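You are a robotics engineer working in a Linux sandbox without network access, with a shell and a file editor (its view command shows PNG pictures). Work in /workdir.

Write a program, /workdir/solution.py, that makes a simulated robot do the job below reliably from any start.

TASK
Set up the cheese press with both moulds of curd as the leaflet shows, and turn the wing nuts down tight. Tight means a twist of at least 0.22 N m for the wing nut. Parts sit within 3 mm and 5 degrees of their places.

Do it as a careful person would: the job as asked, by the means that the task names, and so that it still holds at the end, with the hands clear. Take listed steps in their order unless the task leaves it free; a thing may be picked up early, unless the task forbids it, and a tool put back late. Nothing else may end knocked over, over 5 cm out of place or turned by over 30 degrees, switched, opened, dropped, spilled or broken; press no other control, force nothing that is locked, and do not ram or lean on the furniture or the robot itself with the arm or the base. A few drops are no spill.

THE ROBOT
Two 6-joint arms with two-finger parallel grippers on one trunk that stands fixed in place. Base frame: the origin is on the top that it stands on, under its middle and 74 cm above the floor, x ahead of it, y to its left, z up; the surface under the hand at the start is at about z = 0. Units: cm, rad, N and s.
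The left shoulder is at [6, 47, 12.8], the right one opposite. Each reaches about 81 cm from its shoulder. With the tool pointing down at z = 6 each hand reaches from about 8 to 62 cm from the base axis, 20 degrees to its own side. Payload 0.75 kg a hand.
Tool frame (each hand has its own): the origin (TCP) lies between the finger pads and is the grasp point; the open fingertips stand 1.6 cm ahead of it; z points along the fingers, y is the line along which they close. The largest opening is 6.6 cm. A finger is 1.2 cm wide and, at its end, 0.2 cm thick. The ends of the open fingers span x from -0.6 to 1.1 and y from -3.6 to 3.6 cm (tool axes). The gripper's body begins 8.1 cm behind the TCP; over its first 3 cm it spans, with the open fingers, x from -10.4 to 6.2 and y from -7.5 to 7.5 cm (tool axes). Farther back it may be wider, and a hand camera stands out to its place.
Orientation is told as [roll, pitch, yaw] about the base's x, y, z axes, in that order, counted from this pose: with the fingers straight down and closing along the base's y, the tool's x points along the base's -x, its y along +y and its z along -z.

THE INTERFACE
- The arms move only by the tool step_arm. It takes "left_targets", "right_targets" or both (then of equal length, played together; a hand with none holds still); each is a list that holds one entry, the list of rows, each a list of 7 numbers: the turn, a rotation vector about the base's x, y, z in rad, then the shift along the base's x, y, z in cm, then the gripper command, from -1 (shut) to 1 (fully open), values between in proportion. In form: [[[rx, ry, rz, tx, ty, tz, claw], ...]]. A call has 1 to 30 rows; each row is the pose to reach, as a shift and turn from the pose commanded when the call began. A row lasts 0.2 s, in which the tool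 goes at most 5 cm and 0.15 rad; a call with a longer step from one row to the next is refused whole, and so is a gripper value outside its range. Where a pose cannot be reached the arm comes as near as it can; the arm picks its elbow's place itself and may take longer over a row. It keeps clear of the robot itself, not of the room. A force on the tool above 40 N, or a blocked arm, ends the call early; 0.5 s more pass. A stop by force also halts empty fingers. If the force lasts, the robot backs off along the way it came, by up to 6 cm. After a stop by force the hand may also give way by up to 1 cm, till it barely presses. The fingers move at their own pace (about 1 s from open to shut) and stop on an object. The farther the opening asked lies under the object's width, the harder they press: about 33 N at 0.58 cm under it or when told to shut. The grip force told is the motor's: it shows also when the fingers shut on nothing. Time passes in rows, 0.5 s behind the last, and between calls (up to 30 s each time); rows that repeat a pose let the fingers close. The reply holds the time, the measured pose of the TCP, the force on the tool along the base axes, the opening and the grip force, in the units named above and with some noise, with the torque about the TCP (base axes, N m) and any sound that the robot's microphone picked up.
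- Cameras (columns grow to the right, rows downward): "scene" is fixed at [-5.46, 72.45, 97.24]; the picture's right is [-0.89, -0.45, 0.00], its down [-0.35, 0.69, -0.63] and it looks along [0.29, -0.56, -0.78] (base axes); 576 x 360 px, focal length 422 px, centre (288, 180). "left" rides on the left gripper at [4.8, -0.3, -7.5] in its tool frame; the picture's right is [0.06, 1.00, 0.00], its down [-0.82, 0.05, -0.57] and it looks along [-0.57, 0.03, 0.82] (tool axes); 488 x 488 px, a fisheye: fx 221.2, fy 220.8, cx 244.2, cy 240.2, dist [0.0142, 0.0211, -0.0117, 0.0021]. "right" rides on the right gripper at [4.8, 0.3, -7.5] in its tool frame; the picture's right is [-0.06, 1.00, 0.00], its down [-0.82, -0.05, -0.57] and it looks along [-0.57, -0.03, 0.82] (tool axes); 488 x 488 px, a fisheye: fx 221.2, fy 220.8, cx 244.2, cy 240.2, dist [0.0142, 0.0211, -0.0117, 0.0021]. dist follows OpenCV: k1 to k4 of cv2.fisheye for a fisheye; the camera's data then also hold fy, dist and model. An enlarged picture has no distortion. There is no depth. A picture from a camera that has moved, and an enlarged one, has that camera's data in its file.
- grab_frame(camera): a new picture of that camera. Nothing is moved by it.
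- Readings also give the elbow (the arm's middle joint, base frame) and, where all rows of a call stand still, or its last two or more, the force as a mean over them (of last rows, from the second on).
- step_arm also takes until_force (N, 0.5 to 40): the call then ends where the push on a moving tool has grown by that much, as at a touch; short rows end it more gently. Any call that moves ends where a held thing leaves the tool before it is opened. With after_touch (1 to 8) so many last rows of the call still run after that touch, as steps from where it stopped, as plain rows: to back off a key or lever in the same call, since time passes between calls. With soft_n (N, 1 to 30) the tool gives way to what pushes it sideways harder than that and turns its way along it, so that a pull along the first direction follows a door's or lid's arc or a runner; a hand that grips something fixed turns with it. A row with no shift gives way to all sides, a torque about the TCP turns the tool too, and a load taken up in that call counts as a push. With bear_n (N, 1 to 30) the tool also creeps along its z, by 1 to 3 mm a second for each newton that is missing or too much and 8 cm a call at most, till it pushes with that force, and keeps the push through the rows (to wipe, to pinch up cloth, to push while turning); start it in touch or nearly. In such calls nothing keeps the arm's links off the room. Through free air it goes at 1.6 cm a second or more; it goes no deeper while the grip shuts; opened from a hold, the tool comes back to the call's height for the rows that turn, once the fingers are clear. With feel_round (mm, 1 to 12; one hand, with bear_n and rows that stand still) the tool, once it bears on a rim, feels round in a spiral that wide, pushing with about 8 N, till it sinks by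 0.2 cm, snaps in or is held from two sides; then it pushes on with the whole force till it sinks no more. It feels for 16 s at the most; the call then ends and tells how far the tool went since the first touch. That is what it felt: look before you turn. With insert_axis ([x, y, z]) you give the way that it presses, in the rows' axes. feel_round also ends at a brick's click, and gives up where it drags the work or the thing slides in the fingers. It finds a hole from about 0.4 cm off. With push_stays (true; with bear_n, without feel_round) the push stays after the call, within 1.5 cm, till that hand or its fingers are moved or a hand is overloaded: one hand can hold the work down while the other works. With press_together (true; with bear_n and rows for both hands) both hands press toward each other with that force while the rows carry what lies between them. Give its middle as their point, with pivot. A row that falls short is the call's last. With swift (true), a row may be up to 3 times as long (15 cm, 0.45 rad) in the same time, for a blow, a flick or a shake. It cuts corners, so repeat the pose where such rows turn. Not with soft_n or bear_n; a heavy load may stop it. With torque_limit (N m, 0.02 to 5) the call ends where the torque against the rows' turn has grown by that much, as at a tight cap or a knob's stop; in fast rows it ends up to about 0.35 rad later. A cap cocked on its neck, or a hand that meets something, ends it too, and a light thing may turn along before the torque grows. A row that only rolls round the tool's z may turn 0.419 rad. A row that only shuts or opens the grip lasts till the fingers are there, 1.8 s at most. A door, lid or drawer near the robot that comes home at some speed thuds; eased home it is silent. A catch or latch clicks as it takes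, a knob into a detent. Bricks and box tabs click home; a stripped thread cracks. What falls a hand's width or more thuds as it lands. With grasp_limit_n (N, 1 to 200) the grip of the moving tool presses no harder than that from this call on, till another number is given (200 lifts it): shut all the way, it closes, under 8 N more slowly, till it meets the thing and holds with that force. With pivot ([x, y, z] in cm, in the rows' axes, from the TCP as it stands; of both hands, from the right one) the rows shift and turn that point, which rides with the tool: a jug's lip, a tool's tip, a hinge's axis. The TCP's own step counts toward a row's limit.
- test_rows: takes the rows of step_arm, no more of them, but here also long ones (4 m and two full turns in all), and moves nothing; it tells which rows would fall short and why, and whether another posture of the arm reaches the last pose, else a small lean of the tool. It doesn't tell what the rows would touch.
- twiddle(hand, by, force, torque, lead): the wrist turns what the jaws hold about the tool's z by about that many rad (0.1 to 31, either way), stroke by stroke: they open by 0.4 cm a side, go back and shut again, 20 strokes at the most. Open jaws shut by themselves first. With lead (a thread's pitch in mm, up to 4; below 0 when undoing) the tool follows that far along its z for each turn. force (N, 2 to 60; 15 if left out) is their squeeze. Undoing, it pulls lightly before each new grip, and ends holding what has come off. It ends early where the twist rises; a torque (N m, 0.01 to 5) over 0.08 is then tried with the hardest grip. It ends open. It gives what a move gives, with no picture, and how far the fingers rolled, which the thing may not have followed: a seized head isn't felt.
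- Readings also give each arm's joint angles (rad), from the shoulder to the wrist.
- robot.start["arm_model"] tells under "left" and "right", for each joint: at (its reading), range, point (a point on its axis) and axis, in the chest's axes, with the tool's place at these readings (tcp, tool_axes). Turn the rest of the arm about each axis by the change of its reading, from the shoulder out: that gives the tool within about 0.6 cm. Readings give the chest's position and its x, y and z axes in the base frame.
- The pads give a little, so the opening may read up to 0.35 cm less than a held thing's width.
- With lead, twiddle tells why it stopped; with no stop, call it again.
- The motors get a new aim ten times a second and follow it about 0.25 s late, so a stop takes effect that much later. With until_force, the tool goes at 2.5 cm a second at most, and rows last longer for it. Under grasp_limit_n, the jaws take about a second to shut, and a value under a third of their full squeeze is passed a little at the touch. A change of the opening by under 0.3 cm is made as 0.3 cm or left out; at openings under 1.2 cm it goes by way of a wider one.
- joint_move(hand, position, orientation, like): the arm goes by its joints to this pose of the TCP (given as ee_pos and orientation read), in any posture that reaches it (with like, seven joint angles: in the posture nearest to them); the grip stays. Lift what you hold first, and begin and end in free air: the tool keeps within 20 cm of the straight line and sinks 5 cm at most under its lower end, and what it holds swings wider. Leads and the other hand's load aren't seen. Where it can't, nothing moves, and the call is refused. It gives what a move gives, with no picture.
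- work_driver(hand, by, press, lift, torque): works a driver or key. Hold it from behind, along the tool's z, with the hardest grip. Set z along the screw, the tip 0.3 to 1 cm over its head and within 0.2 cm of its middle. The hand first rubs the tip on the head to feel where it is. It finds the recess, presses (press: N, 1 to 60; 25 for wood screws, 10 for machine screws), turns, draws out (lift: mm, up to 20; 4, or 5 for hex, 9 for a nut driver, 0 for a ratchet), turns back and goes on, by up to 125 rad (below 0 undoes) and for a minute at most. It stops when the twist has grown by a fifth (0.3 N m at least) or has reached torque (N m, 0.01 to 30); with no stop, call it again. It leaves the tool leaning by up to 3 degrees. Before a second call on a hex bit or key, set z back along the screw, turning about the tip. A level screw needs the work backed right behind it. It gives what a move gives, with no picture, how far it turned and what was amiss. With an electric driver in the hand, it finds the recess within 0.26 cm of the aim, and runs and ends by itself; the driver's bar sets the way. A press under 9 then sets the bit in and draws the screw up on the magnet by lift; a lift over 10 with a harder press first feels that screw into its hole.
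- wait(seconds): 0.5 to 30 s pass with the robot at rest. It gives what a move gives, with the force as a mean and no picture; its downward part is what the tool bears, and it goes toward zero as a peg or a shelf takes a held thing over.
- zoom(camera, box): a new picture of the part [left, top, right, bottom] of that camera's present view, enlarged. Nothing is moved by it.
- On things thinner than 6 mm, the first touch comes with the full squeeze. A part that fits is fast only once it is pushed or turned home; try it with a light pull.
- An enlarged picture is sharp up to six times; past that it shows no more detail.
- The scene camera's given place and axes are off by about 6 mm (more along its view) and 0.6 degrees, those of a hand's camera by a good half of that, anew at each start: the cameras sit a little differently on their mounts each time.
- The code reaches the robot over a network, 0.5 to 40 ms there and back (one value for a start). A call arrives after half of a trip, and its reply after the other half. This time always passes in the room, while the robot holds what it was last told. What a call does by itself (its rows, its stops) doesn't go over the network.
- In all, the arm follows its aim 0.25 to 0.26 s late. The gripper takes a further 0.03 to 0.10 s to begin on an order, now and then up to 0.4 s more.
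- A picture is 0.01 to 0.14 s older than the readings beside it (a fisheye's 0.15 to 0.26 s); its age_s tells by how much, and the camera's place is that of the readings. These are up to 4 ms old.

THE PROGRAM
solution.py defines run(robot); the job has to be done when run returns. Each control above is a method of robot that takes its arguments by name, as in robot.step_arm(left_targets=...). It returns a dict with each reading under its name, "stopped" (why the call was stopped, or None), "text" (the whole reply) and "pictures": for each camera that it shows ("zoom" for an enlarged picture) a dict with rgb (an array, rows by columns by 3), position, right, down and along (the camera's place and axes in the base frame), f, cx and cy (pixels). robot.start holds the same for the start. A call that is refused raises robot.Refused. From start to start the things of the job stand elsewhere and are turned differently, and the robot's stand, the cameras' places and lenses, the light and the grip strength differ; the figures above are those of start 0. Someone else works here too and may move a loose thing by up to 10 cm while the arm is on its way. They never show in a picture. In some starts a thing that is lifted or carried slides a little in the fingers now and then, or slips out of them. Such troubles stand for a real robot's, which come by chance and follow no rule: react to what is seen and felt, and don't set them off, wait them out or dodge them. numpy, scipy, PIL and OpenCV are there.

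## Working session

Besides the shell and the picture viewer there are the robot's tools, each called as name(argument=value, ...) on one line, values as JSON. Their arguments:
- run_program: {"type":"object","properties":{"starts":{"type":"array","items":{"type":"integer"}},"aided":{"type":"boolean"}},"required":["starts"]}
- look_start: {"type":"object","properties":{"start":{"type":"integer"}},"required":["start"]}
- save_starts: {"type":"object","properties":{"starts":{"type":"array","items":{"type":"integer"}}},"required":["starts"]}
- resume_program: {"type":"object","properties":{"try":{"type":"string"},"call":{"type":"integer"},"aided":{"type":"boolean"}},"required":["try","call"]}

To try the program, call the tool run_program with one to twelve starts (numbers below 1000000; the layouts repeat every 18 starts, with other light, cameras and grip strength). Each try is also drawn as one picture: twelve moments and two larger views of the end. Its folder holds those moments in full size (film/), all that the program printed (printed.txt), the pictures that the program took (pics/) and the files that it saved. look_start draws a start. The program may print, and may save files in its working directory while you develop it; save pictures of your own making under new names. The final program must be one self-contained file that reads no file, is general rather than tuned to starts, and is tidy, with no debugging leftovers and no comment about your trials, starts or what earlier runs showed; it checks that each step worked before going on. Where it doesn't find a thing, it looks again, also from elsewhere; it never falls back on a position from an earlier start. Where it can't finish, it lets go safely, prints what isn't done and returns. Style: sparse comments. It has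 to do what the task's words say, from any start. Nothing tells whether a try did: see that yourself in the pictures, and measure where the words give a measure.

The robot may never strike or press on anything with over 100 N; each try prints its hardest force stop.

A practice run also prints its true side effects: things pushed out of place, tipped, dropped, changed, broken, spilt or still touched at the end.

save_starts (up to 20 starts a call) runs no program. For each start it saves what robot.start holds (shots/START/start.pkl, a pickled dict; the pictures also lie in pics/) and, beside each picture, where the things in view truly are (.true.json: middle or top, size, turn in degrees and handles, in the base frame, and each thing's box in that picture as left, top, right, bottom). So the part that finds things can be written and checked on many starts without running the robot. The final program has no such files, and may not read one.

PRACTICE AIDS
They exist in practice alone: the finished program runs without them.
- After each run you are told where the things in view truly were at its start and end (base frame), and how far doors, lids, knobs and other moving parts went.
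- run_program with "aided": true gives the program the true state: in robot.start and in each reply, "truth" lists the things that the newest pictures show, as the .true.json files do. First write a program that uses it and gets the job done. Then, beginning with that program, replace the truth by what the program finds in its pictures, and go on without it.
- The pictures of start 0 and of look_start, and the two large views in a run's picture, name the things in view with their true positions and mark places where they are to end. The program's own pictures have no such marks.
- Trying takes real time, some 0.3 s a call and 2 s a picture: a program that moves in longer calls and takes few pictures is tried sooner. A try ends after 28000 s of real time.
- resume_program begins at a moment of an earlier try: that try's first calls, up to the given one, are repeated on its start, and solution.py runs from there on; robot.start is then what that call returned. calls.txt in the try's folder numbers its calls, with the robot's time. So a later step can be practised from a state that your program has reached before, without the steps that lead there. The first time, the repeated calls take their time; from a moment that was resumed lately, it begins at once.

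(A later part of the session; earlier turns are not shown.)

```bash
cd /workdir && cat src/c_vision.py src/d_arm.py
```

```text
# ---------------------------------------------------------------- vision

class Picture:
    def __init__(self, data):
        self.rgb = cv2.GaussianBlur(data["rgb"].astype(np.float32), (0, 0), 0.6)
        self.focal = np.array([data["f"], data.get("fy", data["f"])])
        self.centre = np.array([data["cx"], data["cy"]])
        self.dist = data.get("dist")
        axes = np.column_stack([data["right"], data["down"], data["along"]])
        self.told = frame(data["position"], turn_of(axes))
        self.pose = self.told
        self.blockers = []
        self.tensors = {}

    def pixel(self, P):
        """Where points in the camera's own frame show."""
        if self.dist is None:
            return P[..., :2] / np.maximum(P[..., 2:], 1e-3) * self.focal + self.centre
        r = norm(P[..., :2], axis=-1, keepdims=True) + 1e-9
        t = np.arctan2(r, P[..., 2:])
        return P[..., :2] / r * t * np.polyval([*self.dist[::-1], 1], t * t) * self.focal + self.centre

    def project(self, P):
        return self.pixel(apply(inv(self.pose), P))

    def shows(self, uv, margin=4):
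        ok = np.all((uv > margin) & (uv < np.array(self.rgb.shape[1::-1]) - margin), -1)
        if self.dist is not None:
            ok &= norm(uv - self.centre, axis=-1) < 1.08 * self.focal[0]
        return ok

    def clear(self, P, others=(), margin=0.08):
        """Which points are in view, with no finger or other thing before them."""
        ok = self.shows(self.project(P))
        for pose, solids in itertools.chain(self.blockers, others):
            back = inv(pose)
            eye, local = apply(back, self.pose[:3, 3]), apply(back, P)
            for solid in solids:
                near = np.flatnonzero(ok & solid.maybe_hides(eye, local))
                L = local[near]
                ok[near] = ~solid.hides(eye, L, margin) | (solid.outside(L) < margin) & ~solid.hides(eye, L, -0.025)
        return ok

    def outline(self, shape, pose, others=()):
        E = shape.outline(apply(inv(pose), self.pose[:3, 3]))
        return E[self.clear(apply(pose, E[:, :3]), others)]

    def normals(self, E, pose):
        """The pixel of each edge point and the edge's normal there."""
        uv = self.project(apply(pose, E[:, :3]))
        t = self.project(apply(pose, E[:, :3] + 0.01 * E[:, 3:6])) - uv
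        return uv, t[:, ::-1] * (-1, 1) / (norm(t, axis=1, keepdims=True) + 1e-12)

    def scale(self, point):
        """Pixels for one cm at that point."""
        P = apply(inv(self.pose), point)
        return self.focal[0] / (norm(P) if self.dist is not None else max(P[2], 1.0))

    def grain(self, shape=None, pose=None):
        """How many pixels an edge may stray from its model."""
        return max(1.0, (self.focal[0] / 221) ** 0.5, shape.rough * self.scale(pose[:3, 3]) if shape else 0)

    @staticmethod
    def sample(image, uv):
        uv = (uv - 0.5).astype(np.float32)
        return cv2.remap(image, uv[..., 0], uv[..., 1], cv2.INTER_LINEAR, borderMode=cv2.BORDER_REPLICATE)

    def find_edges(self, uv, n, reach, hue):
        """The likeliest edge along each normal: its offset in pixels and a weight."""
        s = np.arange(-np.ceil(reach) - 1, np.ceil(reach) + 1.1, 0.5)
        path, along = uv[:, None] + s[None, :, None] * n[:, None], (n[:, ::-1] * (1, -1))[:, None]
        colours = sum(self.sample(self.rgb, path + k * along) for k in (-1.2, 0, 1.2)) / 3
        colours[hue] = 150 * (colours[hue] + 30) / (colours[hue].mean(2, keepdims=True) + 30)
        slope = norm(colours[:, 2:] - colours[:, :-2], axis=2)
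        a, b, c, s = slope[:, :-2], slope[:, 1:-1], slope[:, 2:], s[2:-2]
        strength = b / (colours[:, 2:-2].mean(2) + 60)
        merit = np.where((b >= a) & (b > c), strength / (strength + 0.06) * np.exp(-0.7 * (s / reach) ** 2), 0)
        i, j = np.arange(len(uv)), merit.argmax(1)
        offset = s[j] + 0.25 * (a - c)[i, j] / np.minimum((a - 2 * b + c)[i, j], -1e-6)
        return offset, np.where(merit[i, j] > 0, np.clip((strength[i, j] - 0.015) / 0.05, 0, 1), 0)

    def tensor(self, blur):
        """The local direction of edges, whatever their contrast."""
        blur = float(np.clip(2 ** (np.round(2 * np.log2(blur)) / 2), 0.7, 8))
        if blur not in self.tensors:
            image = np.log(cv2.GaussianBlur(self.rgb, (0, 0), 0.5 * blur) + 40)
            gx, gy = (cv2.Sobel(image, cv2.CV_32F, *d, scale=max(1, blur / 2) / 8) for d in ((1, 0), (0, 1)))
            xx, yy, xy = (cv2.GaussianBlur(p.sum(2), (0, 0), 0.6 * blur) for p in (gx * gx, gy * gy, gx * gy))
            self.tensors[blur] = np.dstack([xx - yy, 2 * xy]) / (xx + yy + 8e-4)[..., None]
        return self.tensors[blur]

    def match(self, shape, pose, nudges, blur, others=()):
        """How well the picture's edges run along the shape's, for each nudge of its pose."""
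        E = self.outline(shape, pose, others)
        if len(E) < 8:
            return np.full(len(nudges), -1.0)
        E = E[::len(E) // 100 + 1]
        R, back = turn(nudges[:, :3]) @ pose[:3, :3], inv(self.pose)
        P, Q = (apply(back, np.einsum("kij,nj->kni", R, L) + (pose[:3, 3] + nudges[:, 3:])[:, None])
                for L in (E[:, :3], E[:, :3] + 0.01 * E[:, 3:6]))
        uv = self.pixel(P)
        t = self.pixel(Q) - uv
        t /= norm(t, axis=2, keepdims=True) + 1e-12
        S = self.sample(self.tensor(blur), uv)
        return ((S[..., 0] * (t[..., 1] ** 2 - t[..., 0] ** 2) - S[..., 1] * 2 * t[..., 0] * t[..., 1])
                * self.shows(uv)).mean(1)


WIDE, NEAR = (14, 12, 10, 8, 6, 4, 3, 2.5, 2, 1.5, 1.5), (6, 4, 3, 2.5, 2, 1.5, 1.5)


def fit(picture, shape, pose, spread, reaches=NEAR, others=()):
    """Fit a pose to the picture's edges. spread is the covariance of the nudge that is allowed.

    Gives the pose, its covariance, the share of the visible outline that was found, and that outline's size.
    """
    start, prior, cov, share, E = pose, inv(spread), spread, 0.0, []
    grain = picture.grain(shape, pose)
    for reach in np.maximum(np.array(reaches) * picture.grain(), 1.5 * grain):
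        E = picture.outline(shape, pose, others)
        if len(E) < 8:
            return pose, spread, 0.0, len(E)
        uv, n = picture.normals(E, pose)
        offset, weight = picture.find_edges(uv, n, reach, E[:, 6] > 0)
        _, J = jacobian(lambda d: (picture.project(apply(nudged(pose, d), E[:, :3])) * n).sum(1), 6)
        d, drift = np.zeros(6), gap(pose, start)
        for width in (0.6, 0.4, 0.3, 0.25):
            w = weight / (1 + ((J @ d - offset) / (width * reach)) ** 2) ** 1.5 / (0.45 * reach) ** 2
            cov = inv(J.T @ (J * w[:, None]) + prior)
            d = cov @ (J.T @ (w * offset) - prior @ drift)
        pose = nudged(pose, d)
        share = np.mean((np.abs(J @ d - offset) < 0.7 * grain) & (weight > 0.1))
    return pose, cov, share, len(E)


def spread_of(angles, lengths):
    return np.diag(np.r_[rad(np.broadcast_to(angles, 3)), np.broadcast_to(lengths, 3)] ** 2)


# ---------------------------------------------------------------- arms

SHOULDER_JOINT, ROLL_JOINT = np.eye(6)[[1, 5]]


class Arm:
    """One arm, in true coordinates: the readings corrected by the errors that calibration finds."""
    # Joint zeros, tilt and shift of the arm's base, turn and shift of the camera on its mount.
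    ERRORS = np.r_[rad([2, 1.5, 1.5, 3.5, 2.5, 2]), rad([0.6] * 2), [0.6] * 3, rad([0.4] * 3), [0.35] * 3]
    JERK = np.array([1.6, 0, 3.2, 1.8, 2.1, 1.6]) * 1e-3

    def __init__(self, rig, side):
        self.rig, self.side, self.sign = rig, side, 1 if side == "left" else -1
        self.chain = Chain(rig.reply["arm_model"][side], rig.reply["chest position"])
        self.errors = np.zeros(len(self.ERRORS))
        self.slack, self.strain, self.claw = np.zeros(6), np.zeros(6), 1.0
        self.load = self.grasp = self.hold = self.stopped = None
        self.read()
        self.aimed = self.q
        self.eye = inv(self.chain.pose(self.q)) @ Picture(rig.reply["pictures"][side]).told

    def read(self):
        told = {key[len(self.side) + 1:]: v for key, v in self.rig.reply.items() if key.startswith(self.side + "_")}
        tool = frame(told["ee_pos"], Rotation.from_euler("xyz", told["orientation"]).as_rotvec()) @ frame(v=(0, np.pi, 0))
        angles = np.array(told["joint angles"])[Chain.JOINTS]
        pose, J = self.chain.motion(angles)
        weights = 1 / np.r_[[0.001] * 3, [0.007] * 3]
        J, miss = J * weights[:, None], gap(tool, pose) * weights
        self.q = angles + np.linalg.solve(J.T @ J + np.eye(6) / 0.0008 ** 2, J.T @ miss)
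        self.width, self.force, self.torque = told["grip_width"], np.array(told["wrist_force"]), np.array(told["torque"])

    def footing(self, errors):
        return frame(self.chain.shoulder + errors[8:11], (*errors[6:8], 0)) @ frame(-self.chain.shoulder)

    def tool(self, q, errors=None):
        errors = self.errors if errors is None else errors
        return self.footing(errors) @ self.chain.pose(q + errors[:6])

    def camera(self, q, errors=None):
        errors = self.errors if errors is None else errors
        return self.tool(q, errors) @ self.eye @ frame(errors[14:], errors[11:14])

    @property
    def pose(self):
        return self.tool(self.q)

    @property
    def wound(self):
        """The last joint's angle, clockwise from behind."""
        return self.chain.signs[5] * self.q[5]

    @property
    def play(self):
        """How far friction lets each joint trail its aim."""
        return np.array([4.5, 4 + 0.17 * norm(self.pose[:2, 3] - self.chain.shoulder[:2]), 8, 2, 2.6, 4.5]) * 1e-3

    def off_base(self, T):
        """How far the hand keeps from the zone round the arm's foot that the robot will not enter."""
        P = apply(T, OPEN_HAND)
        return np.hypot(norm(P[:, :2] - self.chain.shoulder[:2], axis=1), 3 * (P[:, 2] - 7.5).clip(0)).min() - 11.2

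    def solve(self, T, near=None, margin=0.06):
        """The readings at which the tool truly has pose T, or None."""
        T = inv(self.footing(self.errors)) @ T
        q = self.chain.solve(T, np.zeros(6) if near is None else near)
        if q is None:
            return None
        q = q - self.errors[:6]
        return q if self.chain.within(q, margin) and min(q[2], q[2] + self.errors[2]) > 0.2 + 2 * margin else None

    def call(self, name, turned=0.0, **options):
        """Work one of the robot's controls; turned is the change of the joints' aims. False if it was stopped."""
        try:
            before, self.rig.reply = self.q, getattr(self.rig.robot, name)(**options)
        except self.rig.robot.Refused as refusal:
            raise Trouble(f"the robot refused a move: {refusal}") from None
        for arm in self.rig.arms:
            arm.read()
        self.stopped, self.aimed = self.rig.reply["stopped"], self.aimed + turned
        behind = self.slack + turned - (self.q - before)
        self.slack = np.clip(behind, -self.play, self.play)
        self.strain = self.strain + behind - self.slack
        if self.stopped:
            self.aimed, self.slack, self.strain = self.q, self.play * (0, 1, 1, 0, 0, 0), np.zeros(6)
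        return not self.stopped

    def holds(self):
        if self.stopped:
            self.aim([np.zeros(6)] * 4)
        return self.width > 0.1

    def wake(self):
        """Command the pose that is read, so that the joints' aims are known."""
        self.aimed, self.slack = self.q, self.play * (0, 1, 1, 0, 0, 0)
        self.call("joint_move", hand=self.side, **{name: list(self.rig.reply[f"{self.side}_{key}"]) for name, key in (
            ("position", "ee_pos"), ("orientation", "orientation"), ("like", "joint angles"))})

    def aim(self, turns, **options):
        """Send the joints' aims through these changes, a row each."""
        base = self.chain.pose(self.aimed)
        rows = [[*map(float, gap(self.chain.pose(self.aimed + d), base)), self.claw] for d in turns]
        return self.call("step_arm", turns[-1], **{self.side + "_targets": [rows]}, **options)

    def follow(self, path, speed=3.6, **options):
        """Go through the joint angles of path, leading each joint by its friction. False if stopped."""
        knots = np.vstack([self.q, path])
        poses = [self.chain.pose(q) for q in knots]
        steps = np.array([gap(b, a) for a, b in zip(poses, poses[1:])])
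        length = np.r_[0, np.cumsum(np.maximum(norm(steps[:, 3:], axis=1) / speed, norm(steps[:, :3], axis=1) / 0.105) + 1e-6)]
        n = int(np.ceil(length[-1]))
        marks = np.linspace(0, 1, n + 1) if n < 4 else np.cumsum(np.r_[0, 0.5, np.ones(n - 1), 0.5]) / n
        qs = np.column_stack([np.interp(marks * length[-1], length, column) for column in knots.T])
        for first in range(1, len(qs), 28):
            lead, turns = self.slack, []
            for before, q in zip(qs[first - 1:], qs[first:first + 28]):
                lead = np.clip(lead + 6 * (q - before), -self.play, self.play)
                turns.append(q + lead - self.q - self.slack)
            if not self.aim(turns + turns[-1:] * (first + 28 >= len(qs)), **options):
                return False
        return True

    def straight(self, goal, start=None):
        """Joint angles along the straight line to goal, or None."""
        q = self.q if start is None else start
        begin, path = self.tool(q), []
        way = gap(goal, begin)
        for t in np.linspace(0, 1, int(max(norm(way[3:]) / 1.5, norm(way[:3]) / 0.1)) + 2)[1:]:
            q = self.solve(nudged(begin, t * way), q, 0.01)
            if q is None:
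                return None
            path.append(q)

    def move(self, goal, **options):
        path = self.straight(goal)
        if path is None:
            raise Trouble("a pose is out of reach")
        return self.follow(path, **options)

    def leverage(self, q):
        """How far the tool sinks for a turn of the shoulder."""
        return -self.chain.motion(q + self.errors[:6])[1][5, 1]

    def sink(self, depth):
        """Lower the tool by the shoulder alone, which keeps it from jerking sideways."""
        return self.follow([self.q + SHOULDER_JOINT * depth / self.leverage(self.q)], speed=0.3)

    def poise(self, goal, height):
        """Go to where the shoulder alone has that far to lower the tool to goal."""
        q = self.solve(goal, self.q, 0.0)
        if q is None:
            raise Trouble("a pose is out of reach")
        self.move(self.tool(q - SHOULDER_JOINT * height / self.leverage(q)), speed=0.6)

    def settle(self, goal, within, point=(0, 0, 0), spin=0.02, tries=8):
        """Set the other joints so that the shoulder alone can lower a point of the tool to its place."""
        offset, scale = frame(point), np.r_[0.008, 0.008, spin, [within] * 3]
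        for _ in range(tries):
            here = self.pose @ offset
            miss = gap(goal @ offset, here) / scale
            J = jacobian(lambda d: gap(self.tool(self.q + d) @ offset, here), 6)[1] / scale[:, None]
            options = []
            for used in itertools.product((0, 1), repeat=5):
                A = J * np.insert(used, 1, 1)
                step = np.linalg.solve(A.T @ A + np.eye(6) * 300, A.T @ miss)
                options.append((np.sum((miss - J @ step) ** 2) + np.sum((A * self.JERK) ** 2), step * (1 - SHOULDER_JOINT)))
            step = min(options, key=lambda option: option[0])[1]
            say("  settle", options[0][0], miss * scale, step * 1e3)  #D
            if options[0][0] < 2 or not step.any():
                return
            self.follow([self.q + step])

    def roll(self, angle, step=0.14, **options):
        """Turn the last joint alone; a positive angle is clockwise from behind. False if stopped."""
        n = int(abs(angle) / step) + 1
        for first in range(0, n, 28):
            turns = [ROLL_JOINT * self.chain.signs * angle * (k + 1) / n for k in range(min(28, n - first))]
            if not self.aim(turns + turns[-1:] * 2, **options):
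                return False
        return True

    def height_over(self, goal):
        return self.pose[2, 3] - goal[2, 3]

    def relax(self):
        """Take back what the aims have run ahead of the joints."""
        self.aim([-self.strain - self.slack] * 2)
        self.strain, self.slack = np.zeros(6), np.zeros(6)

    def raised(self, q, height):
        """Joint angles from q up to a height, drawing in where the arm is too short; or None."""
        path, T = [q], self.tool(q)
        while T[2, 3] < height - 0.01:
            T = shifted(T, UP * min(2, height - T[2, 3]))
            inward = (self.chain.shoulder - T[:3, 3]) * (1, 1, 0)
            for _ in range(6):
                q = self.solve(T, path[-1], 0.035)
                if q is not None:
                    break
                T = shifted(T, inward / norm(inward) * np.sign(norm(inward) - 30))
            else:
                return None
            path.append(q)

    def over(self, T, height):
        """The pose that far above T, or the nearest one that the arm reaches."""
        q = self.solve(T, margin=0.01)
        path = None if q is None else self.raised(q, T[2, 3] + height)
        return shifted(T, UP * height) if path is None else self.tool(path[-1])

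    def rise(self, height):
        goal = self.over(self.pose, height)
        for _ in range(3):
            if self.height_over(goal) < -0.4:
                self.move(goal, speed=1.5)

    def grip(self, width, limit=None):
        self.claw = float(np.clip(width / 3.3 - 1, -1, 1))
        self.aim([np.zeros(6)] * 3, **({"grasp_limit_n": limit} if limit else {}))

    def look(self, at=None, span=None):
        """A picture of the hand's camera, or an enlarged one of span cm round a point."""
        if at is None:
            data = self.rig.robot.grab_frame(camera=self.side)["pictures"][self.side]
        else:
            lens = self.rig.lenses[self.side]
            lens.pose = self.camera(self.q)
            half, size = np.clip(span * lens.scale(at) / 2, 41, 115), np.array(lens.rgb.shape[1::-1])
            middle = np.clip(lens.project(at), half, size - half)
            box = [*map(float, middle - half), *map(float, middle + half)]
            data = self.rig.robot.zoom(camera=self.side, box=box)["pictures"]["zoom"]
        picture = Picture(data)
        picture.arm, picture.width = self, self.width
        picture.q = self.chain.solve(picture.told @ inv(self.eye), self.q)
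        if picture.q is None:
            picture.q = self.q
        return self.locate(picture)

    def look_at(self, shape, pose):
        near = 2 * shape.radius * self.rig.lenses[self.side].focal[0] / norm(pose[:3, 3] - self.camera(self.q)[:3, 3]) > 230
        return self.look() if near and shape.radius > 4 else self.look(apply(pose, shape.middle), 2 * shape.radius + 2)

    def locate(self, picture):
        picture.pose, picture.tool = self.camera(picture.q), self.tool(picture.q)
        picture.blockers = [(picture.tool, fingers(round(picture.width, 1)) + [RAIL])]
        return picture


class Rig:
    """The robot, and the fit of both arms' errors and the press's place to all that the cameras saw."""

    def __init__(self, robot):
        self.robot, self.reply = robot, robot.start
        self.lenses = {side: Picture(robot.start["pictures"][side]) for side in ("left", "right")}
        self.arms = [Arm(self, side) for side in self.lenses]
        self.spread = np.r_[Arm.ERRORS, Arm.ERRORS, 30, 30, 1]
        self.guess, self.state = np.zeros(len(self.spread)), np.zeros(len(self.spread))
        self.cov, self.sightings = np.diag(self.spread ** 2), []

    @property
    def press(self):
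        return flat(*self.state[-3:-1], 0, self.state[-1])

    def assume(self, pose):
        self.guess[-3:] = self.state[-3:] = pose[0, 3], pose[1, 3], yaw_of(pose)

    def share(self, arm):
        n = len(Arm.ERRORS)
        return np.r_[np.arange(n) + n * self.arms.index(arm), -3, -2, -1]

    def expect(self, arm, q, thing, x):
        """Where the press or the fingers should stand as the camera sees it."""
        pose = flat(*x[-3:-1], 0, x[-1]) if thing is PRESS else arm.tool(q, x[:-3])
        return inv(arm.camera(q, x[:-3])) @ pose

    def note(self, picture, thing, pose, cov):
        self.sightings.append(dict(arm=picture.arm, q=picture.q, thing=thing, camera=picture.pose, pose=pose, at=None,
                                   white=np.linalg.cholesky(inv(cov + spread_of(0.04, 0.02))).T))
        for _ in range(4):
            A, b = np.diag(self.spread ** -2.0), (self.guess - self.state) / self.spread ** 2
            for s in self.sightings:
                part = self.share(s["arm"])
                x = self.state[part]
                if s["at"] is None or np.abs((x - s["at"]) / self.spread[part]).max() > 0.25:
                    s["at"] = x
                    s["miss"], s["J"] = jacobian(lambda d: s["white"] @ gap(
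                        s["pose"], s["camera"] @ self.expect(s["arm"], s["q"], s["thing"], x + d)), len(x))
                miss = s["miss"] + s["J"] @ (x - s["at"])
                weight = 1 / (1 + miss @ miss / 40) if s is not self.sightings[-1] or _ else 1
                A[np.ix_(part, part)] += weight * s["J"].T @ s["J"]
                b[part] -= weight * s["J"].T @ miss
            self.cov = inv(A)
            self.state = self.state + self.cov @ b
        for arm in self.arms:
            arm.errors = self.state[self.share(arm)[:-3]]
```

```bash
cd /workdir && cat src/e_find.py src/f_plan.py
```

```text
# ---------------------------------------------------------------- finding things

# Ranges of log(red / green) and log(blue / green), taken against the table's grey.
TINTS = {"blue": ((-1.5, -0.12), (0.1, 1.2)), "red": ((0.55, 3), (-0.7, 0.4)), "wood": ((0.1, 0.6), (-1.1, -0.2)),
         "brass": ((-0.15, 0.65), (-3, -0.3)), "curd": ((-0.15, 0.25), (-0.8, -0.07)), "grey": ((-0.2, 0.2), (-0.3, 0.25))}


def tinted(rgb, grey, colour):
    c = np.log((rgb + 8) / (grey + 8))
    (r0, r1), (b0, b1) = TINTS[colour]
    red, blue = c[..., 0] - c[..., 1], c[..., 2] - c[..., 1]
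    return (red > r0) & (red < r1) & (blue > b0) & (blue < b1)


def disc(radius):
    return cv2.getStructuringElement(cv2.MORPH_ELLIPSE, (2 * radius + 1,) * 2)


class Chart:
    """The table from above, as one picture shows it."""
    CELL = 0.25

    def __init__(self, picture, z, known=()):
        eye = picture.pose[:3, 3]
        low = np.maximum(eye[:2] - 1.4 * eye[2], (-6, -66))
        high = np.minimum(eye[:2] + 1.4 * eye[2], (62, 66))
        xs, ys = (np.arange(a, b, self.CELL) for a, b in zip(low, high))
        P = grid(xs, ys, [z]).reshape(len(xs), len(ys), 3)
        self.low, self.z = low, z
        self.rgb = picture.sample(picture.rgb, picture.project(P))
        few = P[1::3, 1::3]
        seen = picture.clear(few.reshape(-1, 3), known, 0.25).reshape(few.shape[:2]) & (norm(few - eye, axis=2) < 1.7 * eye[2])
        self.seen = cv2.erode(cv2.resize(seen.astype(np.uint8), P.shape[1::-1], interpolation=cv2.INTER_NEAREST), disc(2)) > 0
        self.grey = np.median(self.rgb[self.seen], 0) if self.seen.any() else np.full(3, 128.0)

    def patches(self, mask, close=2):
        """Middle, area, length, breadth and direction of each patch of the mask."""
        mask = cv2.morphologyEx((mask & self.seen).astype(np.uint8), cv2.MORPH_CLOSE, disc(close))
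        found = []
        for contour in cv2.findContours(mask, cv2.RETR_EXTERNAL, cv2.CHAIN_APPROX_NONE)[0]:
            corners = cv2.boxPoints(cv2.minAreaRect(contour))[:, ::-1] * self.CELL + self.low
            short, long = sorted((corners[1] - corners[0], corners[2] - corners[1]), key=norm)
            found.append((corners.mean(0), cv2.contourArea(contour) * self.CELL ** 2, norm(long), norm(short),
                          np.arctan2(long[1], long[0])))
        return sorted(found, key=lambda patch: -patch[1])


def search(picture, shape, pose, reach, step, swing=0.0, others=()):
    """The pose near the given one, on the same level, whose outline agrees best with the picture."""
    shifts = np.arange(-reach, reach + step / 2, step)
    yaws = np.linspace(-swing, swing, 2 * int(np.ceil(swing * shape.radius / step / 2)) + 1)
    nudges = grid([0], [0], yaws, shifts, shifts, [0])
    blur = 0.7 * step * picture.scale(apply(pose, shape.middle))
    scores = np.concatenate([picture.match(shape, pose, part, blur, others)
                             for part in np.array_split(nudges, len(nudges) // 4000 + 1)])
    return nudged(pose, nudges[scores.argmax()]), scores.max()


def home_in(picture, shape, pose, spread, blurs=(6, 4, 3, 2), others=(), patch=None):
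    """Like search, but for all six freedoms: narrows a cloud of poses down to those that agree best."""
    random, mean = np.random.default_rng(0), np.zeros(6)
    for blur in blurs:
        nudges = random.multivariate_normal(mean, spread, 600 if patch else 1500)
        scores = picture.match(shape, pose, nudges, blur, others)
        if patch and shape.vivid:
            scores += [2 * patch.overlap(nudged(pose, d)) for d in nudges]
        best = nudges[np.argsort(-scores)[:25]]
        mean, spread = best.mean(0), np.cov(best.T) + 0.1 * spread
    return nudged(pose, mean)


def camera_spread(picture, pose, angle, length):
    """How a thing seems to move when the camera's pose is that uncertain."""
    G = jacobian(lambda d: gap(picture.pose @ inv(nudged(picture.pose, d)) @ pose, pose), 6)[1]
    return G @ spread_of(angle, length) @ G.T


def find_press(picture):
    chart = Chart(picture, BASE_TOP)
    for middle, area, *_, yaw in chart.patches(tinted(chart.rgb, chart.grey, "wood"))[:2]:
        for quarter in (0, 1) if area > 120 else ():
            pose = search(picture, PRESS, flat(*middle, 0, wrap(yaw + quarter * np.pi / 2, np.pi)), 4, 0.7, 0.25)[0]
            pose = home_in(picture, PRESS, pose, spread_of((4, 4, 1.5), (0.5, 0.5, 1)))
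            pose, cov, share, n = fit(picture, PRESS, pose, camera_spread(picture, pose, 3, 1.5), WIDE)
            if share > 0.7 and n > 120:
                return pose, cov
    return None


def level_spread(shape, length):
    """How far a thing that stands on a known level may seem to be off."""
    return spread_of((1, 1, 10 if shape.period or shape is CARD else 0.01), (length, length, 0.25))


def find_card(picture):
    eye, tries = picture.pose[:3, 3], []
    for x, y in grid(np.arange(42, 75, 10), np.arange(-30, 31, 10) + eye[1]):
        if len(picture.outline(CARD, flat(x, y, 0, -np.pi / 2))) > 70:
            tries.append(search(picture, CARD, flat(x, y, 0, -np.pi / 2), 5, 1, 0.4))
    for pose, _ in sorted(tries, key=lambda t: -t[1])[:3]:
        pose, _, share, n = fit(picture, CARD, pose, level_spread(CARD, 2), WIDE[3:])
        if share > 0.7 and n > 80:
            return pose
    return None


def seeds(chart, shape):
    """Places and turns at which such a thing might stand."""
    if shape is NUT:
        light = np.log(chart.rgb.mean(2) + 20)
        rough = np.abs(light - cv2.medianBlur((light * 40).astype(np.uint8), 25) / 40) > 0.13
        coloured = cv2.dilate((~tinted(chart.rgb, chart.grey, "grey")).astype(np.uint8), disc(3)) > 0
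        mask = rough & ~coloured
    else:
        mask = tinted(chart.rgb, chart.grey, shape.colour)
    low, high = {PAN: (40, 320), BAR: (25, 190), MOULD: (3, 90), FOLLOWER: (8, 70)}.get(shape, (0.7, 22))
    return [flat(*middle, 0, yaw) for middle, area, length, _, yaw in chart.patches(mask, 1)
            if low < area < high and length < 4 * shape.radius + 3][:8]


def coloured_like(picture, shape, pose, grey, others):
    P = apply(pose, shape.skin)
    P = P[picture.clear(P, others)]
    if shape is not MOULD:
        P = P[picture.clear(P, [(pose, shape.solids)])]
    if len(P) < 3:
        return tilt_of(pose) > 1
    return tinted(picture.sample(picture.rgb, picture.project(P)[None])[0], grey, shape.colour).mean() > 0.22


def on_bare_table(picture, shape, pose, grey, others):
    P = apply(pose, circle(shape.radius + 0.6, 0, 24)[:, :3])
    P = P[picture.clear(P, [*others, (pose, shape.solids)], 0.3)]
    rgb = picture.sample(picture.rgb, picture.project(P)[None])[0] if len(P) else np.zeros((1, 3))
    return np.mean(tinted(rgb, grey, "grey") & (rgb.sum(1) > 0.45 * grey.sum())) > 0.72


def in_view(picture, shape, pose, others):
    return len(picture.outline(shape, pose, others)) / max(1, len(shape.outline(apply(inv(pose), picture.pose[:3, 3]))))


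def merit(picture, shape, pose, share, others):
    """How strongly the picture bears out a fitted pose, from 0 to 1."""
    agrees = picture.match(shape, pose, np.zeros((1, 6)), picture.grain(shape, pose), others)[0]
    return (share + agrees) / 2


def spot(picture, shape, guess, reach, others=()):
    """Find a standing part near a guess; gives its pose and the merit of that."""
    step = max(0.035 * shape.radius, 0.1 * reach, 1.2 / picture.scale(guess[:3, 3]))
    swing = 0 if not shape.period else np.pi / 2 if shape is NUT else 0.2
    pose, _ = search(picture, shape, guess, reach, step, swing, others)
    reaches = np.clip(np.array(NEAR) / 4 * step * picture.scale(pose[:3, 3]), 1.5, None)
    pose, _, share, _ = fit(picture, shape, pose, level_spread(shape, 2 * step), reaches, others)
    return pose, merit(picture, shape, pose, share, others)


class Patch:
    """The picture round a part, seen head on, with the signs of the part that no known thing accounts for: its
    colour, or for a pale part on the grey table its edges."""
    SIZE = 96

    def __init__(self, picture, shape, middle, grey, things):
        ray, size = middle - picture.pose[:3, 3], norm(shape.shell - shape.middle, axis=1).max()
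        view = frame(picture.pose[:3, 3], np.pi * (ray / norm(ray) - UP) / norm(ray / norm(ray) - UP)) @ frame(v=(np.pi, 0, 0))
        self.shape, self.back, self.zoom = shape, inv(view), self.SIZE * norm(ray) / (3.4 * size)
        steps = (np.arange(self.SIZE) + 0.5 - self.SIZE / 2) / self.zoom
        P = apply(view, grid(steps, steps, [1]) * norm(ray))
        rgb = picture.sample(picture.rgb, picture.project(P).reshape(self.SIZE, -1, 2))
        self.counts = picture.clear(P, [(pose, thing.solids) for pose, thing in things]).reshape(rgb.shape[:2])
        behind = np.full(self.counts.shape, "table", object)
        for pose, thing in sorted(things, key=lambda known: known[0][2, 3]):
            behind[self.cover(pose, thing)] = thing.colour

        def amid(mask):
            return cv2.erode(mask.astype(np.uint8), disc(3)) > 0

        signs = tinted(rgb, grey, shape.colour)
        if shape.vivid:
            signs = cv2.morphologyEx(signs.astype(np.uint8), cv2.MORPH_CLOSE, disc(3 if shape.rough else 1)) > 0
            self.counts &= ~signs | amid(behind != shape.colour)
        else:
            slope = norm(np.gradient(np.log(cv2.GaussianBlur(rgb.mean(2), (0, 0), 1) + 20)), axis=0)
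            signs = (signs | tinted(rgb, grey, "grey")) & amid(np.isin(behind, ("wood", "blue")))
            signs |= (slope > 0.04) & amid((behind == "table") & self.counts)
        self.signs = signs & self.counts

    def cover(self, pose, shape):
        mask = np.zeros((self.SIZE,) * 2, np.uint8)
        for solid in shape.solids:
            P = apply(self.back @ pose, solid.corners)
            uv = P[:, 1::-1] / P[:, 2:].clip(1) * self.zoom + self.SIZE / 2 - 0.5
            cv2.fillConvexPoly(mask, cv2.convexHull((4 * uv).astype(np.int32)), 1, shift=2)
        return mask > 0 if shape.vivid or shape is not self.shape else cv2.dilate(mask, disc(3)) > 0

    def overlap(self, pose):
        """How well the part in that pose accounts for the signs, from 0 to 1."""
        inside, count = self.cover(pose, self.shape), np.count_nonzero
        whole = count(inside & self.counts | self.signs) if self.shape.vivid else count(self.signs)
        return count(inside & self.signs) / max(whole, (0.5 if self.shape.vivid else 0.15) * count(inside), 1)


def laid(shape, tilt, yaw):
    """A part on the table with its middle over the origin, tilted toward its -y."""
    pose = frame(v=(tilt, 0, 0)) @ frame(-shape.middle)
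    return flat(0, 0, -lowest(pose, shape.solids), yaw) @ pose


def attitudes(shape):
    """The poses in which a part can lie."""
    for tilt in shape.rests:
        span = (np.pi if shape in (BAR, SPRING, COLLAR) else 2 * np.pi) if 1 < tilt < 3 else shape.period or 0.01
        for yaw in np.arange(0, span, min(0.3, 0.09 + 0.4 / shape.radius)):
            yield laid(shape, tilt, yaw)


def likely_poses(picture, patch, place, reach, others):
    """The ways in which a part may lie near a place, with a score for each, the best first."""
    shape = patch.shape
    step = min(0.25 + 0.06 * shape.radius, reach / 3)
    found = [search(picture, shape, shifted(attitude, place), reach, step, others=others) for attitude in attitudes(shape)]
    return sorted(((pose, score + patch.overlap(pose)) for pose, score in found), key=lambda entry: -entry[1])


def size_up(picture, patch, guess, reach, others, level):
    """Like spot, for a part that may have fallen over; unless level, it may lie askew on something."""
    shape, about_middle = patch.shape, np.eye(6)
    middle, eye = apply(guess, shape.middle), picture.pose[:3, 3]
    about_middle[3:, :3] = np.cross(np.eye(3), middle - guess[:3, 3])
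    angles, depth = ((6 if shape is NUT else 0.2,) * 2 + (8,), 0.25) if level else (14, 2 * reach)
    spread = about_middle @ spread_of(angles, (reach / 2, reach / 2, depth)) @ about_middle.T
    blurs = np.array((0.5, 0.35, 0.25, 0.18, 0.12)) * min(reach, 0.4 * shape.radius) * picture.scale(middle)
    rough = home_in(picture, shape, guess, spread, blurs, others, patch)
    pose, _, share, _ = fit(picture, shape, rough, spread / 2, NEAR, others)
    pose = rough if shape.rough else pose
    worth, overlap = merit(picture, shape, pose, share, others) + 2 * shape.rough, patch.overlap(pose)
    worth = (worth + overlap) / 2 - 0.1 if shape.vivid else min(worth, overlap - 0.12)
    ray = apply(pose, shape.middle) - eye
    if level or lowest(pose, shape.solids) < 0.04 * norm(ray):
        if tilt_of(pose) < 0.25 / shape.radius ** 0.5:
            pose = flat(*apply(pose, shape.middle), yaw_of(pose)) @ frame(-shape.middle)
        pose = shifted(pose, -ray * lowest(pose, shape.solids) / ray[2])
    return pose, worth


def standing(pose):
    return tilt_of(pose) < 0.01 and pose[2, 3] < 0.3


# ---------------------------------------------------------------- planning

# Height of the fingertips on the part, its width there, the spare opening, the squeeze, and where and how it is taken.
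Grip = collections.namedtuple("Grip", "tip width spare force y yaw", defaults=(0, 0))
BY_WINGS, EDGEWISE = Grip(0.8, 4.32, 1.4, 30, 0, np.pi / 2), Grip(-0.6, 2.0, 2.0, 40)
GRIPS = {PAN: [Grip(1.0, 0.28, 1.8, 30, 4.84, yaw) for yaw in (0, np.pi)], MOULD: [Grip(3.1, 5.8, 0.8, 20)],
         FOLLOWER: [Grip(2.5, 2.8, 1.8, 30)], BAR: [Grip(0.45, 3.6, 2.0, 40)], SPRING: [Grip(1.2, 2.15, 1.8, 20)],
         COLLAR: [Grip(0.2, 2.55, 1.8, 30)],
         NUT: [BY_WINGS] + [Grip(0.25, 1.84, 1.6, 30, 0, yaw) for yaw in (0, 0.5, -0.5)]}
RELEASE, LOOK = 0.9, 3.5
# A part's place: on what (None for the table), where on that, and how high above it the part begins to engage
# and to be guided.
Seat = collections.namedtuple("Seat", "base place entry neck", defaults=(0, 0))
Plan = collections.namedtuple("Plan", "cost arm grip hold take", defaults=[None] * 4)


def hold_of(shape, grip, lean):
    """The part's pose in the tool's frame."""
    pad = frame((0 if grip is BY_WINGS else 0.25, 0, FINGERTIP - 0.5))
    height = grip.tip + 0.5 * (abs(np.cos(lean)) + abs(np.sin(lean)))
    side = frame(shape.middle, (np.pi / 2, 0, 0)) if grip is EDGEWISE else np.eye(4)
    return pad @ inv(side @ hand_pose((0, grip.y, height), grip.yaw, lean))


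def depth_round(shape, pose, tool, width):
    """How far the fingers reach down past the part's top."""
    return apply(pose, shape.shell)[:, 2].max() - lowest(tool, fingers(round(width, 1)))


def off_table(tool, width, skim=False):
    """The tool's pose with the fingertips just clear of the table if they would touch it, or if they are to skim it."""
    clear = lowest(tool, fingers(round(width, 1))) - 0.12
    return shifted(tool, -UP * clear) if skim or clear < 0 else tool


def skimmed(shape, pose):
    return shape is NUT and tilt_of(pose) > 1 and pose[2, 3] < 2


def readings(shape, pose):
    """The poses to plan a grasp by: either end of a fallen part may do as its top, and a fallen nut is taken level."""
    if tilt_of(pose) > 0.5 and shape in (SPRING, COLLAR, BAR):
        return [pose, pose @ frame(2 * shape.middle, (np.pi, 0, 0))]
    return [pose @ flat(0, 0, 0, -np.arctan(pose[2, 0] / pose[2, 1])) if skimmed(shape, pose) else pose]


def screwed(shape, seat):
    return shape is NUT and seat.base is PRESS


def as_set(shape, hold, seat):
    """The hold to aim by. A nut is set on with the hand upright; on the table a part may rock the last bit by itself."""
    lean = np.pi - tilt_of(hold)
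    spare = lean if screwed(shape, seat) else min(shape.rocks, lean - rad(30)) if standing(seat.place) else 0
    if spare <= 1e-3:
        return hold
    axis = np.cross(hold[:3, 2], -UP)
    level = nudged(hold, np.r_[spare * axis / norm(axis), 0, 0, 0])
    return level if screwed(shape, seat) else level @ frame(UP * lowest(inv(level) @ hold, shape.solids))


class Space:
    """The things that a hand has to keep clear of."""

    def __init__(self, things):
        clouds = [apply(pose, shape.shell) for pose, shape in things]
        self.points, self.count = np.vstack(clouds), len(things)
        self.owner, self.squares = np.repeat(np.arange(self.count), [len(c) for c in clouds]), norm(self.points, axis=1) ** 2

    def room(self, tool, width, load=None):
        """The distance of each thing, and of the table, from the hand and what it holds."""
        room = np.r_[np.full(self.count, 9.0), lowest(tool, HAND) - 0.7]
        bodies = [(tool, solid, 0.5) for solid in HAND] + [(tool, solid, 0) for solid in fingers(round(min(width, 6.6), 1))]
        if load is not None:
            bodies += [(tool @ load[1], solid, 0) for solid in load[0].solids]
            room[-1] = min(room[-1], lowest(tool @ load[1], load[0].solids))
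        for pose, solid, spare in bodies:
            middle = apply(pose, solid.middle)
            near = np.flatnonzero(self.squares - self.points @ (2 * middle) < (solid.radius + 3.5) ** 2 - middle @ middle)
            if len(near):
                np.minimum.at(room, self.owner[near], solid.outside((self.points[near] - pose[:3, 3]) @ pose[:3, :3]) - spare)
        return room

    def free_places(self, shape):
        """Poses at which the part could stand on the table, each with the free margin round it."""
        P = np.unique(self.points[self.points[:, 2] < 12, :2].round(), axis=0)
        half = np.abs(shape.shell[:, :2]).max(0) if shape.radius > 4 else np.zeros(2)
        yaws = np.arange(0, 3.1, np.pi / (8 if half.any() else 2)) if shape.period else [0]
        for x, y, yaw in grid(range(9, 47, 3), range(-33, 34, 3), yaws):
            local = (P - (x, y)) @ turn(UP * yaw)[:2, :2]
            margin = norm((np.abs(local) - half).clip(0), axis=1).min() - shape.radius * (shape.radius < 4)
            if margin > 1.5 and x - abs(turn(UP * yaw)[0, :2]) @ half > 3:
                yield flat(x, y, 0, yaw), margin


def ways(arm, goal):
    """Ways to the goal that rise to some level and swing over, directly or by a detour; each is a list of legs."""
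    def beside(q, angle, aside=0.0, drop=0.0):
        return arm.solve(shifted(arm.tool(q), turn(UP * angle) @ (10, aside, -drop)), q)

    angles, floor = np.arange(8) * np.pi / 4, min(arm.pose[2, 3], arm.tool(goal)[2, 3])
    for level in np.arange(floor, max(floor, 33) + 1, 3):
        up, down = arm.raised(arm.q, level), arm.raised(goal, level)
        if up is None or down is None:
            continue
        start, end, climb = up[-1], down[-1], arm.tool(goal)[2, 3] - level
        home = arm.solve(hand_pose((24, arm.sign * 28, level), 0))
        detours = [[]] + [[beside(q, angle)] for q in (start, end) for angle in angles]
        if arm.load:
            detours += [[beside(end, angle, aside, max(0, climb)), beside(end, angle)] for angle in angles
                        for aside in ((0,) if climb > 4 else (15, -15))]
        detours += [] if home is None else [[home], [np.r_[home[:5], start[5]], np.r_[home[:5], end[5]]]]
        for stops in ([start, *vias, end] for vias in detours if all(q is not None for q in vias)):
            legs = [np.linspace(a, b, int(np.abs(b - a) @ (30, 30, 20, 12, 12, 7)) + 2)[1:] for a, b in zip(stops, stops[1:])]
            yield [leg for leg in (up[1:], *legs, down[-2::-1]) if len(leg)]


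def route(arm, goal, space):
    """The shortest free way to the goal. A load is kept low, and off the press, where it can be."""
    load, ends = arm.load and (arm.load.shape, arm.hold), [arm.pose, arm.tool(goal)]
    allowed = [np.minimum(room, 0.7 * room) - 0.1 for room in (space.room(T, arm.width, load) for T in ends)]
    floor, to_press = min(9, *(T[2, 3] for T in ends)) - 0.5, inv(arm.rig.press)

    @functools.cache
    def safe(q, margin):
        T = arm.tool(np.array(q))
        away = [norm(T[:2, 3] - E[:2, 3]) for E in ends]
        needed = np.minimum(margin, np.min([a + 0.4 * d for a, d in zip(allowed, away)], 0))
        return (T[2, 3] > floor and (arm.off_base(T) > 0 or min(away) < 1)
                and np.all(space.room(T, arm.width, load) > needed))

    def cost(legs):
        knots = np.vstack([arm.q, *legs])
        knots = knots[np.linspace(0, len(knots) - 1, 12).astype(int)]
        lengths = np.abs(np.diff(knots, axis=0)) @ (40, 40, 20, 5, 5, 3)
        if load:
            P = apply(to_press, [apply(arm.tool(q), arm.hold[:3, 3]) for q in (knots[1:] + knots[:-1]) / 2])
            lengths *= (0.4 + P[:, 2] / 6) * (1 + 2 * np.all(np.abs(P[:, :2]) < (15, 9), 1))
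        return lengths.sum() + 4 * len(legs)

    options = sorted(ways(arm, goal), key=cost)
    for margin, legs in itertools.product((1.35 if load and load[0] is PAN else 2.2, 1.0), options):
        if all(safe(tuple(q), margin) for first in (2, 0, 1, 3) for leg in legs for q in leg[first::4]):
            return legs
    raise Trouble("there is no free way for the hand")


def within_reach(arm, pose):
    return norm(pose[:3, 3] - arm.chain.shoulder) < 72


def stance(arm, space, pose, period, hold, width, rise, shunned, roll=0.0, needed=None):
    """The cost and tool pose of the best way to stand at a part's pose, with room to rise from there.

    At a pinch it will do that the arm can rise straight by what is needed, and has to draw in above that.
    """
    options, demands = [], [(0, rise, 0.09, 0.5)] + [(6, needed, 0.03, 0.3)] * bool(needed)
    for yaw in np.arange(0, 6.2, period or np.pi / 12):
        T = pose @ flat(0, 0, 0, yaw) @ inv(hold)
        if T[2, 2] > -0.5 or abs(T[2, 1]) > 0.72 or arm.off_base(T) < 0.5:
            continue
        for cost, height, margin, bend in demands:
            top = arm.solve(shifted(T, UP * height), margin=margin)
            q = None if top is None else arm.solve(T, top, margin)
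            if q is not None and min(q[2], top[2]) > bend:
                cost += ((np.pi - tilt_of(T)) / 0.35) ** 2 + (T[2, 1] / 0.15) ** 2 + q[3] ** 2 + 0.5 / arm.off_base(T) ** 2
                cost += 0.05 * (arm.chain.signs[5] * q[5] - roll) ** 2 + 0.15 / (min(q[2], top[2]) - 0.2) ** 2
                cost += sum(4 for other, S in shunned if other is arm and norm(gap(T, S) * (4, 4, 4, 1, 1, 1)) < 2.5)
                options.append((cost, T))
                break
    best, least = (np.inf, None), -0.3 if arm.load else 0.15
    for cost, T in sorted(options, key=lambda option: option[0]):
        if cost < best[0]:
            room = np.min([space.room(shifted(T, UP * z), width) for z in np.linspace(0, rise, 4)], 0)
            cost += np.sum((0.8 / (room.clip(0.05) + 0.1)) ** 2) if room.min() > least else np.inf
            best = min(best, (cost, T), key=lambda option: option[0])
    return best


def takings(arms, space, shape, pose, shunned, leans=(0, 10, -10, 20, -20, 30, -30, 40)):
    """The ways to take a part, the best first. One that lies on its side is taken with the hand leaning to its top."""
    plans, arms = [], [arm for arm in arms if within_reach(arm, pose)]
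    grips = [EDGEWISE] if shape is BAR and abs(pose[2, 1]) > 0.7 else GRIPS[shape]
    for pose, arm, grip in itertools.product(readings(shape, pose), arms, grips):
        slants = [side * (tilt_of(pose) - rad(lean)) for side in (1, -1) for lean in (0, 15, 25, 35, 42, 48, 54)]
        for lean in slants if tilt_of(pose) > 0.5 and grip is not EDGEWISE else rad(leans):
            hold, width = hold_of(shape, grip, lean), grip.width + grip.spare
            cost, T = stance(arm, space, pose, shape.period, hold, width, shape.height - grip.tip + LOOK - 1, shunned)
            if T is not None:
                take = off_table(T, width, skimmed(shape, pose))
                plans.append(Plan(cost + (shape is NUT and grip is not BY_WINGS), arm, grip, inv(take) @ T @ hold, take))
    return sorted(plans, key=lambda p: p.cost)


def giving(arm, space, shape, grip, hold, seat, place, shunned):
    """The cost and tool pose of the best way to put a held part in a seat."""
    if screwed(shape, seat) and (grip is not BY_WINGS or tilt_of(hold) < rad(173) or norm(hold[:2, 3]) > 0.3):
        return np.inf, None
    rise, needed = (ROD_TIP - 1, None) if shape is PAN and seat.base is PRESS else (seat.entry + LOOK, seat.entry + 1)
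    cost, T = stance(arm, space, place, None if screwed(shape, seat) else shape.period, as_set(shape, hold, seat),
                     grip.width + RELEASE, rise, shunned, -2.4 * screwed(shape, seat), needed)
    stretch = norm(place[:2, 3] - arm.chain.shoulder[:2]) - 52 if shape is COLLAR and seat.base else 0
    return cost + (max(0, stretch) / 3) ** 2, T


def cheapest(plans, space, shape, seat, place, shunned, limit=np.inf):
    """The best of these ways to take a part, counting what it costs to put it in the seat."""
    best = Plan(limit)
    for p in plans:
        if p.cost < best.cost:
            cost = p.cost + giving(p.arm, space, shape, p.grip, p.hold, seat, place, shunned)[0]
            best = min(best, p._replace(cost=cost), key=lambda option: option.cost)
    return best


def handy(places, arms, *points):
    """The free places, ordered by how well they suit these arms and lie on the way between the points."""
    def cost(place):
        pose, margin = place
        reaches = [norm(pose[:2, 3] - arm.chain.shoulder[:2]) for arm in arms]
        return (sum(max(0, r - 44) ** 2 / 60 + max(0, 26 - r) ** 2 / 16 for r in reaches) + 8 / margin ** 2
                + 0.03 * sum(norm(pose[:2, 3] - point[:2]) for point in points))
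    return [pose for pose, _ in sorted(places, key=cost)]
```

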